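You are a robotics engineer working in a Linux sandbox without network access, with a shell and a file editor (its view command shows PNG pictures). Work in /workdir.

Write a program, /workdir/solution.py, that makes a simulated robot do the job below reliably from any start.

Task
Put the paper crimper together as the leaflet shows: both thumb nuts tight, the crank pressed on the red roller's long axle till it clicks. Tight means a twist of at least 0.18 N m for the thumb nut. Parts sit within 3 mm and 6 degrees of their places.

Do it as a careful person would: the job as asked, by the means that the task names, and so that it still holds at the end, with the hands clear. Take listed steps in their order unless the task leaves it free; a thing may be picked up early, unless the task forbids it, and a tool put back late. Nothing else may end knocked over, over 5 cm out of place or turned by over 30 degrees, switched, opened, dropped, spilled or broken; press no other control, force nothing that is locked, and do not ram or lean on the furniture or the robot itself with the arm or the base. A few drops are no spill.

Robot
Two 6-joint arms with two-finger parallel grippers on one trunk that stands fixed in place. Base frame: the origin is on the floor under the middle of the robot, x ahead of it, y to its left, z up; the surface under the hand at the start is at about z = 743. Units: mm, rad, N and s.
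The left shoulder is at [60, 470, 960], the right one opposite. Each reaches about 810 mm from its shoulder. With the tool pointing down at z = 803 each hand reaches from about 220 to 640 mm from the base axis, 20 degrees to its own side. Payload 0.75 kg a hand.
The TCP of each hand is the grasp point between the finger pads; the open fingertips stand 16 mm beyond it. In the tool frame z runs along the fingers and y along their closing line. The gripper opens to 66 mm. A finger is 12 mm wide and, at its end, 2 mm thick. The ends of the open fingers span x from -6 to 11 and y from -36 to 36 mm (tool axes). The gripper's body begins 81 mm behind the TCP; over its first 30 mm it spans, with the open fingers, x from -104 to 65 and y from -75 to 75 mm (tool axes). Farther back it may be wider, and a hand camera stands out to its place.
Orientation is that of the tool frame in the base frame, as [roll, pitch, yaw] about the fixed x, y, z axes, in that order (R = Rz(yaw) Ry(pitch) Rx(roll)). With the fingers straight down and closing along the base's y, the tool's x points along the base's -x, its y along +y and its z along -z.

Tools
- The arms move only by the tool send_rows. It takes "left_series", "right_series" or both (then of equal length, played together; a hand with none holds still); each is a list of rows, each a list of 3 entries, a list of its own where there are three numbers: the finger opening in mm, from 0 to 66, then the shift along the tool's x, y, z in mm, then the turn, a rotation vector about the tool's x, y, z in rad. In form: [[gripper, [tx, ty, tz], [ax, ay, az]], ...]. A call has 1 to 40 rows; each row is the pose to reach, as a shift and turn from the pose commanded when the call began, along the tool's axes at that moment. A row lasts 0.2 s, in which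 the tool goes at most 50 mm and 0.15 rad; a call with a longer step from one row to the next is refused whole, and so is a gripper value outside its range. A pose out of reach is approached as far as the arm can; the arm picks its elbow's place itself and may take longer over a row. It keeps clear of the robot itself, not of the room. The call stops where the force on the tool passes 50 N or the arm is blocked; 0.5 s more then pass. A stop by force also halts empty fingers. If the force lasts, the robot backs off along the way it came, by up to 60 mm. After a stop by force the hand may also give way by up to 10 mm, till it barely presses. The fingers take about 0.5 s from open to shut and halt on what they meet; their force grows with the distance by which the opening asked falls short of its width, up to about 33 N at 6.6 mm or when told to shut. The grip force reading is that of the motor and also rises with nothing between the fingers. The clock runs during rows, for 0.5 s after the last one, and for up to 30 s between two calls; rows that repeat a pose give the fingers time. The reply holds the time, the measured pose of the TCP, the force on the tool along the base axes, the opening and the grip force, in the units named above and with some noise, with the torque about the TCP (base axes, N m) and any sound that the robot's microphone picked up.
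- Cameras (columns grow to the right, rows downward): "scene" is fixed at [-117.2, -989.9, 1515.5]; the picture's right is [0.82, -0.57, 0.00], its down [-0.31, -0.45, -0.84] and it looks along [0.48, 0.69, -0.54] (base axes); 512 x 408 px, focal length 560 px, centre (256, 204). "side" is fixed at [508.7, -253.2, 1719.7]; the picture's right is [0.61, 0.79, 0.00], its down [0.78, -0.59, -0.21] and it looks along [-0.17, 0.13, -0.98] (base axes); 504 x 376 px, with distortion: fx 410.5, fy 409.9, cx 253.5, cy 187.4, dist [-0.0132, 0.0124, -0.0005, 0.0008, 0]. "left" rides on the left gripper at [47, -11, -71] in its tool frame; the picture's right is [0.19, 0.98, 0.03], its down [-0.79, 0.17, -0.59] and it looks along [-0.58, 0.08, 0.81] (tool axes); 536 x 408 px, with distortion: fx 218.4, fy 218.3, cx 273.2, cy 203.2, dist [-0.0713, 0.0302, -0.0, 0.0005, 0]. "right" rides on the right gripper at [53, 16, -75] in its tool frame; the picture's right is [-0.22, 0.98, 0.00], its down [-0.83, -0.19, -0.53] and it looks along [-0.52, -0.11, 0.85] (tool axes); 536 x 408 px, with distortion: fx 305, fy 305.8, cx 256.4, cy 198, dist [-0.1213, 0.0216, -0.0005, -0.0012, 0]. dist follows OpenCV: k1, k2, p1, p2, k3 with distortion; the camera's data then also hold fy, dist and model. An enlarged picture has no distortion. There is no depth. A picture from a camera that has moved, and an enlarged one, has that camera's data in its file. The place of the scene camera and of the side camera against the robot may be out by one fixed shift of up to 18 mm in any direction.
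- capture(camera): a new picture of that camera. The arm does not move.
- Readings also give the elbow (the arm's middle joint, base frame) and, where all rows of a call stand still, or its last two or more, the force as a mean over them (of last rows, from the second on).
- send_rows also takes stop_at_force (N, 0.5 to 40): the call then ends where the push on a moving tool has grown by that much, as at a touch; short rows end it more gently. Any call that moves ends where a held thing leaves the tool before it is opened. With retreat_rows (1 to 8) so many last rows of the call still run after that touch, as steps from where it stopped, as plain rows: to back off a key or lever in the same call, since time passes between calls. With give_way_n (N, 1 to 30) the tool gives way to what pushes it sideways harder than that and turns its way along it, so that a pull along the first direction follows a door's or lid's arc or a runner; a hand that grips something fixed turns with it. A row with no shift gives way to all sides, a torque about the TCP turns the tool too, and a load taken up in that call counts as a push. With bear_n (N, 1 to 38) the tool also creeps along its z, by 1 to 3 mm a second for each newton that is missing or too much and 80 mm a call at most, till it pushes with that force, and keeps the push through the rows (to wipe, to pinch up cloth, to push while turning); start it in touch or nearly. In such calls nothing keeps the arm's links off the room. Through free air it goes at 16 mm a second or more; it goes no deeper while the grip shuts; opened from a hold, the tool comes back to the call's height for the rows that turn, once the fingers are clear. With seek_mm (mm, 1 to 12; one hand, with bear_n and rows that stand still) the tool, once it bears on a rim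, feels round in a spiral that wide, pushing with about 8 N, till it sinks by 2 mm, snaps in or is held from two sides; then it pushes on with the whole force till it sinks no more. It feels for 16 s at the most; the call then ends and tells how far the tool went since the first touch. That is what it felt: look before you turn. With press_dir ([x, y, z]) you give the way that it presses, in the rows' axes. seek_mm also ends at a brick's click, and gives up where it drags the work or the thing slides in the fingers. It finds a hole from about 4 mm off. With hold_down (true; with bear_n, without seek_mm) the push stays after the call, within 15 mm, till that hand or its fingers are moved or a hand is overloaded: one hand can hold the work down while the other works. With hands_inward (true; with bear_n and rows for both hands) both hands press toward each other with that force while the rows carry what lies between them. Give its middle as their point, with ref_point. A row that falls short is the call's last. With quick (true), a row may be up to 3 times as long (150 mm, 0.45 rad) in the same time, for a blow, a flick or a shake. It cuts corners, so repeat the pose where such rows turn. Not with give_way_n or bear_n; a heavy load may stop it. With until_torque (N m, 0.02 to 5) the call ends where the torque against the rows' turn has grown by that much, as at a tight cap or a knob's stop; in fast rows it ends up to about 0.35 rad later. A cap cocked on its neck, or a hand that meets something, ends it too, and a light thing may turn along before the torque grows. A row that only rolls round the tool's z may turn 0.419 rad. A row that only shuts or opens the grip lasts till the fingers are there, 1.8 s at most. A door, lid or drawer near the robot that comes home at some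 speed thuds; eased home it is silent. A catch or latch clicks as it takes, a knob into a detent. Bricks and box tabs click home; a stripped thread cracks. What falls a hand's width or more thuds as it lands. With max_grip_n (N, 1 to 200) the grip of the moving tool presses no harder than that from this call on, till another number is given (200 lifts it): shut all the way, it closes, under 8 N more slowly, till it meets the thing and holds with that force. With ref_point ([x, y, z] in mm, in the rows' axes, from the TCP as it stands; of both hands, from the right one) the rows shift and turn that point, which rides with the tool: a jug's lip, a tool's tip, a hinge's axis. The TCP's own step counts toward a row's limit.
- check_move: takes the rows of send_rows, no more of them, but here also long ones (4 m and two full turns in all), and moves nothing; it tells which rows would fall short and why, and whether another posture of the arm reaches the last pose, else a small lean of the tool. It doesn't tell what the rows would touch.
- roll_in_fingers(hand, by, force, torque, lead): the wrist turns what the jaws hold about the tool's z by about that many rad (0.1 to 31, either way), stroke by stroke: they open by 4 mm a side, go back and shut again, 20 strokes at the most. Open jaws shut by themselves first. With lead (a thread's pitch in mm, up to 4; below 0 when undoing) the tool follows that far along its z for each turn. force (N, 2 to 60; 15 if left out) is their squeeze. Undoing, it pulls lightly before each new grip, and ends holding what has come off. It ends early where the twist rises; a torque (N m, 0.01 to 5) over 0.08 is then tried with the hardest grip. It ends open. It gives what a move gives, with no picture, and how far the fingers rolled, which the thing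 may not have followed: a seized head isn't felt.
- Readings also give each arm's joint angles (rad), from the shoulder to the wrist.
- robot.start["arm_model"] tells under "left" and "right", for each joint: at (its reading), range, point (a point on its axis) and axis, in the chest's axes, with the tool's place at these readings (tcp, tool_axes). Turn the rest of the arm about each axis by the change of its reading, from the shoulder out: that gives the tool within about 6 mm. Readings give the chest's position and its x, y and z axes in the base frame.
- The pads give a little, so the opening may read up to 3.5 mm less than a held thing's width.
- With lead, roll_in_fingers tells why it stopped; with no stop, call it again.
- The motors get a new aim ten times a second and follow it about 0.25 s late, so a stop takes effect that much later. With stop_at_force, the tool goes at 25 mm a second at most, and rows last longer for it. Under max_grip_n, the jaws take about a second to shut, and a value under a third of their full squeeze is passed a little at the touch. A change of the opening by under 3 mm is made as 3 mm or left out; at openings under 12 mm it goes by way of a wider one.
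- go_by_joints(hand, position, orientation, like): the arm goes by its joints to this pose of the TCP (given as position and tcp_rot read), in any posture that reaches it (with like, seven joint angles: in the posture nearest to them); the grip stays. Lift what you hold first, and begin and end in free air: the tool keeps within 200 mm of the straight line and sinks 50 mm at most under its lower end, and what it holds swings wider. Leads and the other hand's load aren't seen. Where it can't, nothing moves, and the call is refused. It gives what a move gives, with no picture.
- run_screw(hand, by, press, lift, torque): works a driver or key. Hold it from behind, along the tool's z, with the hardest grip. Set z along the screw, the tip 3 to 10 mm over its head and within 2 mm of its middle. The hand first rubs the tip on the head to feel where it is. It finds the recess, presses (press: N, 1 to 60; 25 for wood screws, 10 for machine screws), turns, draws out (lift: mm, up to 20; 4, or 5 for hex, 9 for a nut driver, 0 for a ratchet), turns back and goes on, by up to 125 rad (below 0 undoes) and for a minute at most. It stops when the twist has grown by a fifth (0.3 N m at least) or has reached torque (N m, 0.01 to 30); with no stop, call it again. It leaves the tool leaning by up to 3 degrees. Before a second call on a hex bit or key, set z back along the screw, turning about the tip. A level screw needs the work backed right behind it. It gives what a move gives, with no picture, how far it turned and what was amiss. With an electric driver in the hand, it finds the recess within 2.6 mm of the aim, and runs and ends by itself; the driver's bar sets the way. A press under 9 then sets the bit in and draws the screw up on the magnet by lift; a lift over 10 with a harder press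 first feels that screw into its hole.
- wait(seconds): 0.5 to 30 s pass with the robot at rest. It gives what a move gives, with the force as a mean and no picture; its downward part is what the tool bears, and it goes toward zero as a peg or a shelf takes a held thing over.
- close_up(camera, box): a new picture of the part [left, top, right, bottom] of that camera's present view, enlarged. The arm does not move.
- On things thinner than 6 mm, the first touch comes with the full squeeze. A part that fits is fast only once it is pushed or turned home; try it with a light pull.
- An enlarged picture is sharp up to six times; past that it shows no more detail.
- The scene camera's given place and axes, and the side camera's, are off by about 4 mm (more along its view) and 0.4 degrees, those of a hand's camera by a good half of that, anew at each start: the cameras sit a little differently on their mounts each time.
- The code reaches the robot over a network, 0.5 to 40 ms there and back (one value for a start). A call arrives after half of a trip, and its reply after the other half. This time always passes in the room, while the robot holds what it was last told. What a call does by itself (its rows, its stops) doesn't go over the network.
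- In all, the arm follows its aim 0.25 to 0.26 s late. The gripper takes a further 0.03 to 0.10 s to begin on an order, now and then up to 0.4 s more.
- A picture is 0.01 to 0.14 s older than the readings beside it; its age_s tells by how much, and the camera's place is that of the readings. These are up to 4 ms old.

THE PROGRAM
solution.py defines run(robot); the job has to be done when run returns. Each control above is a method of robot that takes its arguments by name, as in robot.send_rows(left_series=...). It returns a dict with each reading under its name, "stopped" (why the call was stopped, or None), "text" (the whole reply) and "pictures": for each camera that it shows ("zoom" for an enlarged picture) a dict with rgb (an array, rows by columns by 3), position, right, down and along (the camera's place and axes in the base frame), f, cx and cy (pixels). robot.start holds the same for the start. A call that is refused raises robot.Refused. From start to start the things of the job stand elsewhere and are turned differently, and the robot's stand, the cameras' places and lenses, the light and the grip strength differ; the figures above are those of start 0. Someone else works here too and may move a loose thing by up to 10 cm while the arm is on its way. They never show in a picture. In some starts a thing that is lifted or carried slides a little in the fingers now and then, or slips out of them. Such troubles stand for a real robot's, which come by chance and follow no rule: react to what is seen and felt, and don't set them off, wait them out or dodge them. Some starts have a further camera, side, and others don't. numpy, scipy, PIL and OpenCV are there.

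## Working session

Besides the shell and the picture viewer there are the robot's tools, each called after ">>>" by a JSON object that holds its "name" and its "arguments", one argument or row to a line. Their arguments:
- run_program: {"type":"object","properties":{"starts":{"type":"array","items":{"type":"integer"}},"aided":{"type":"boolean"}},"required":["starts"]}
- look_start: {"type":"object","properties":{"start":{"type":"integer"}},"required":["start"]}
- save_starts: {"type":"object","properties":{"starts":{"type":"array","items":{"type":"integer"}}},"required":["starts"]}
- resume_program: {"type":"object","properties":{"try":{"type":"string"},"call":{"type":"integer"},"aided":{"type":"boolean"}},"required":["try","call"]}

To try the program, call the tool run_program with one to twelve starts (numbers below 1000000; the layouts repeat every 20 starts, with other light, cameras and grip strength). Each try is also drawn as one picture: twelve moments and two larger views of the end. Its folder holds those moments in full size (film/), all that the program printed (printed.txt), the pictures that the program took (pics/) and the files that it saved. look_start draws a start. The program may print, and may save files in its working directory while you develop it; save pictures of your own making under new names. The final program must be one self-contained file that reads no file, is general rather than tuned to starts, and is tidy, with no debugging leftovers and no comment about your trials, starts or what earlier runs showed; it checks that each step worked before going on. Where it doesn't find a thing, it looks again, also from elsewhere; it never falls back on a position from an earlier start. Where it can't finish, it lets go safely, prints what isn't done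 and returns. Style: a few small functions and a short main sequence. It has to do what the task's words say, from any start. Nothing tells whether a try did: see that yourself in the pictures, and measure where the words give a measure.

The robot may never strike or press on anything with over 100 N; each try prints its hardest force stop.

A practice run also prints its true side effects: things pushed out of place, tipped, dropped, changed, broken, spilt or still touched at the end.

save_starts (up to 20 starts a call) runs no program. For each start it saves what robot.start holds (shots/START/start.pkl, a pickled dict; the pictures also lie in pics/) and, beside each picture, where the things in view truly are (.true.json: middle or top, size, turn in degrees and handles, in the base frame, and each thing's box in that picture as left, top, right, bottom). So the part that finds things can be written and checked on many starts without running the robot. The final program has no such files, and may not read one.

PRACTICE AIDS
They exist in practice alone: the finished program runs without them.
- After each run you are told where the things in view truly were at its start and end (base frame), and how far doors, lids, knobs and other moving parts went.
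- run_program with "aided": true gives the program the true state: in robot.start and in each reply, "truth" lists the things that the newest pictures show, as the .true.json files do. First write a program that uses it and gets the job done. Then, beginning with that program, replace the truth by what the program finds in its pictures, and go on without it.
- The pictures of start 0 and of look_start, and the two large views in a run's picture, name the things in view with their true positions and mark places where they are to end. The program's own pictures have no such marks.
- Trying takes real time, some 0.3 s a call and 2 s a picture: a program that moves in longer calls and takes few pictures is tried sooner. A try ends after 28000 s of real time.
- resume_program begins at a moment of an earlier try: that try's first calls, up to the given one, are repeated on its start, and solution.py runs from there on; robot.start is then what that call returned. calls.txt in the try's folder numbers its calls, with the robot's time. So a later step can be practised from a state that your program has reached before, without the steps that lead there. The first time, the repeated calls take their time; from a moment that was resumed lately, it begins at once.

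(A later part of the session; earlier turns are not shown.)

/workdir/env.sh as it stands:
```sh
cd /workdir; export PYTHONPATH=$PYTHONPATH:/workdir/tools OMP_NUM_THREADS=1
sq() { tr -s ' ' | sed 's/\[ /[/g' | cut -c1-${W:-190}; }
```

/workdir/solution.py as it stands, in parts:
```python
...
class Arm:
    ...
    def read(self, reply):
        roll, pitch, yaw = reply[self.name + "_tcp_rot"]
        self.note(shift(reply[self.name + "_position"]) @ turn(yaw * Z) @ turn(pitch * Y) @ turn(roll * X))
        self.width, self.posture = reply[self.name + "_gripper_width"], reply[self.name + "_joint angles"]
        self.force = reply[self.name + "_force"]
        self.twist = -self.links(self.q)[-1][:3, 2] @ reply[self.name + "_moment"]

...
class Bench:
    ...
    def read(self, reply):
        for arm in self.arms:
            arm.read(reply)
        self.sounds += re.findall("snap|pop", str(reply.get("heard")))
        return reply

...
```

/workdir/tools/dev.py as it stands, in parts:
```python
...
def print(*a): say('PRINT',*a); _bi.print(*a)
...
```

```bash
. /workdir/env.sh; cd /workdir; python - <<'E'
import ast
src=open('solution.py').read()
t=ast.parse(src)
for n in ast.walk(t):
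    if isinstance(n,ast.FunctionDef) and any(k in n.name for k in ('wring','tighten','screw','press')):
        print(ast.get_source_segment(src,n)); print()
E
grep -n -E "open\(|imwrite|\.save\(|truth|pickle" solution.py | head; md5sum solution.py runs/055_start1079/solution.py
```

```text
def press_on(bench, arm, seat):
    """Presses the held crank on, ever harder, till it clicks. If it doesn't, or slips, it is eased back."""
    for push in PUSHES[1:-2]:
        off = gap(bench.frame.pose() @ seat, bench.crank.pose())
        expect(norm(off[1:3]) < 6 and norm(off[4:]) < 0.22, "the crank has missed the axle")
        if norm(off[1:3]) > 3.5 or norm(arm.force) > 38:
            break
        arm.press(-push * brace(bench, bench.other(arm), push), sliding=True)
        bench.track(arm, bench.frame)
        if bench.clicked():
            return arm.press(0 * Z)
    arm.glide(tool_for(arm, bench.crank, bench.frame.pose() @ shift(3.5 * X) @ seat), 0.1, free=False)

def wring(arm):
    """Turns on in small steps, bearing down so that the frame stays; tells whether the nut is tight."""
    arm.press(-12 * Z)
    last, most, sliding_off = 0, 0, arm.width - 1.1
    for step in range(20):
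        if most > 0.31 or step > 8 and most < 0.1 or arm.aim[5] > 2.85 or arm.width < sliding_off:
            break
        arm.roll(0.06)
        last, most = arm.twist, max(most, (last + arm.twist) / 2)
    arm.press(0 * Z)
    return most > 0.25

def tighten(bench, nut):
    """Runs a nut down its stud, stroke by stroke, till two grips in a row find it tight."""
    def tool_at(height):
        tool = shift(nut.pose()[:3, 3] + (13.5 + height) * Z) @ turn(np.pi * Y)
        return tool @ turn((-stroke - arm.angles(tool)[5]) * Z) @ shift(-1.2 * X)
    arm, stroke, tight = bench.arm_for(nut.pose()[:3, 3]), 2.4, 0
    stroke = stroke if np.isfinite(arm.strain(tool_at(HOVER))) else 2.0
    arm.opening = 26 + JAW_ROOM
    travel(bench, arm, tool_at(HOVER))
    watch(bench, arm, bench.frame, nut)
    for height in (20, 8, 3):
        arm.glide(tool_at(height))
    for _ in range(18):
        arm.settle(tool_at(0), 1.3, 1.5)
        arm.grip(0)
        expect(abs(arm.width - 25 * bench.scale()) < 4, f"the fingers missed the {nut.name}")
        tight = tight + 1 if (tight or arm.roll(2 * stroke, 0.15, until_torque=0.1)) and wring(arm) else 0
        arm.grip(26 + JAW_ROOM)
        bench.frame.loosen(level_doubt(bench.frame.pose(), 1, 0, 0.05 if tight else 0.01, 0))
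        sunk = THREAD if tight else PITCH * stroke / np.pi
        nut.offset[2, 3] = max(nut.offset[2, 3] - sunk, bench.scale() * (NUT.seats[0][2, 3] - THREAD))
        if tight == 2:
            break
        arm.roll(-stroke - arm.aim[5])
        watch(bench, arm, nut)
    release(arm, 0)
    park(bench, arm)
    expect(tight and sits(bench, nut, [THREAD]), f"the {nut.name} isn't tight on the bridge")

def press(self, force, sliding=False):
        """Presses with that force on what the hand touches. If that is to slide, friction opposes the motion."""
        torques, motion = self.torques(force), self.angles(shift(force / 10) @ self.pose()) - self.q
        senses = np.tanh(motion / 0.0005 if sliding else torques / 1000)
        aim = self.q + self.lead + torques / STIFFNESS + FRICTION * senses
        self.send(self.rows_between(self.aim, aim, 0.2))

585020f521f202707ddc863c5fd7e253  solution.py
585020f521f202707ddc863c5fd7e253  runs/055_start1079/solution.py
```

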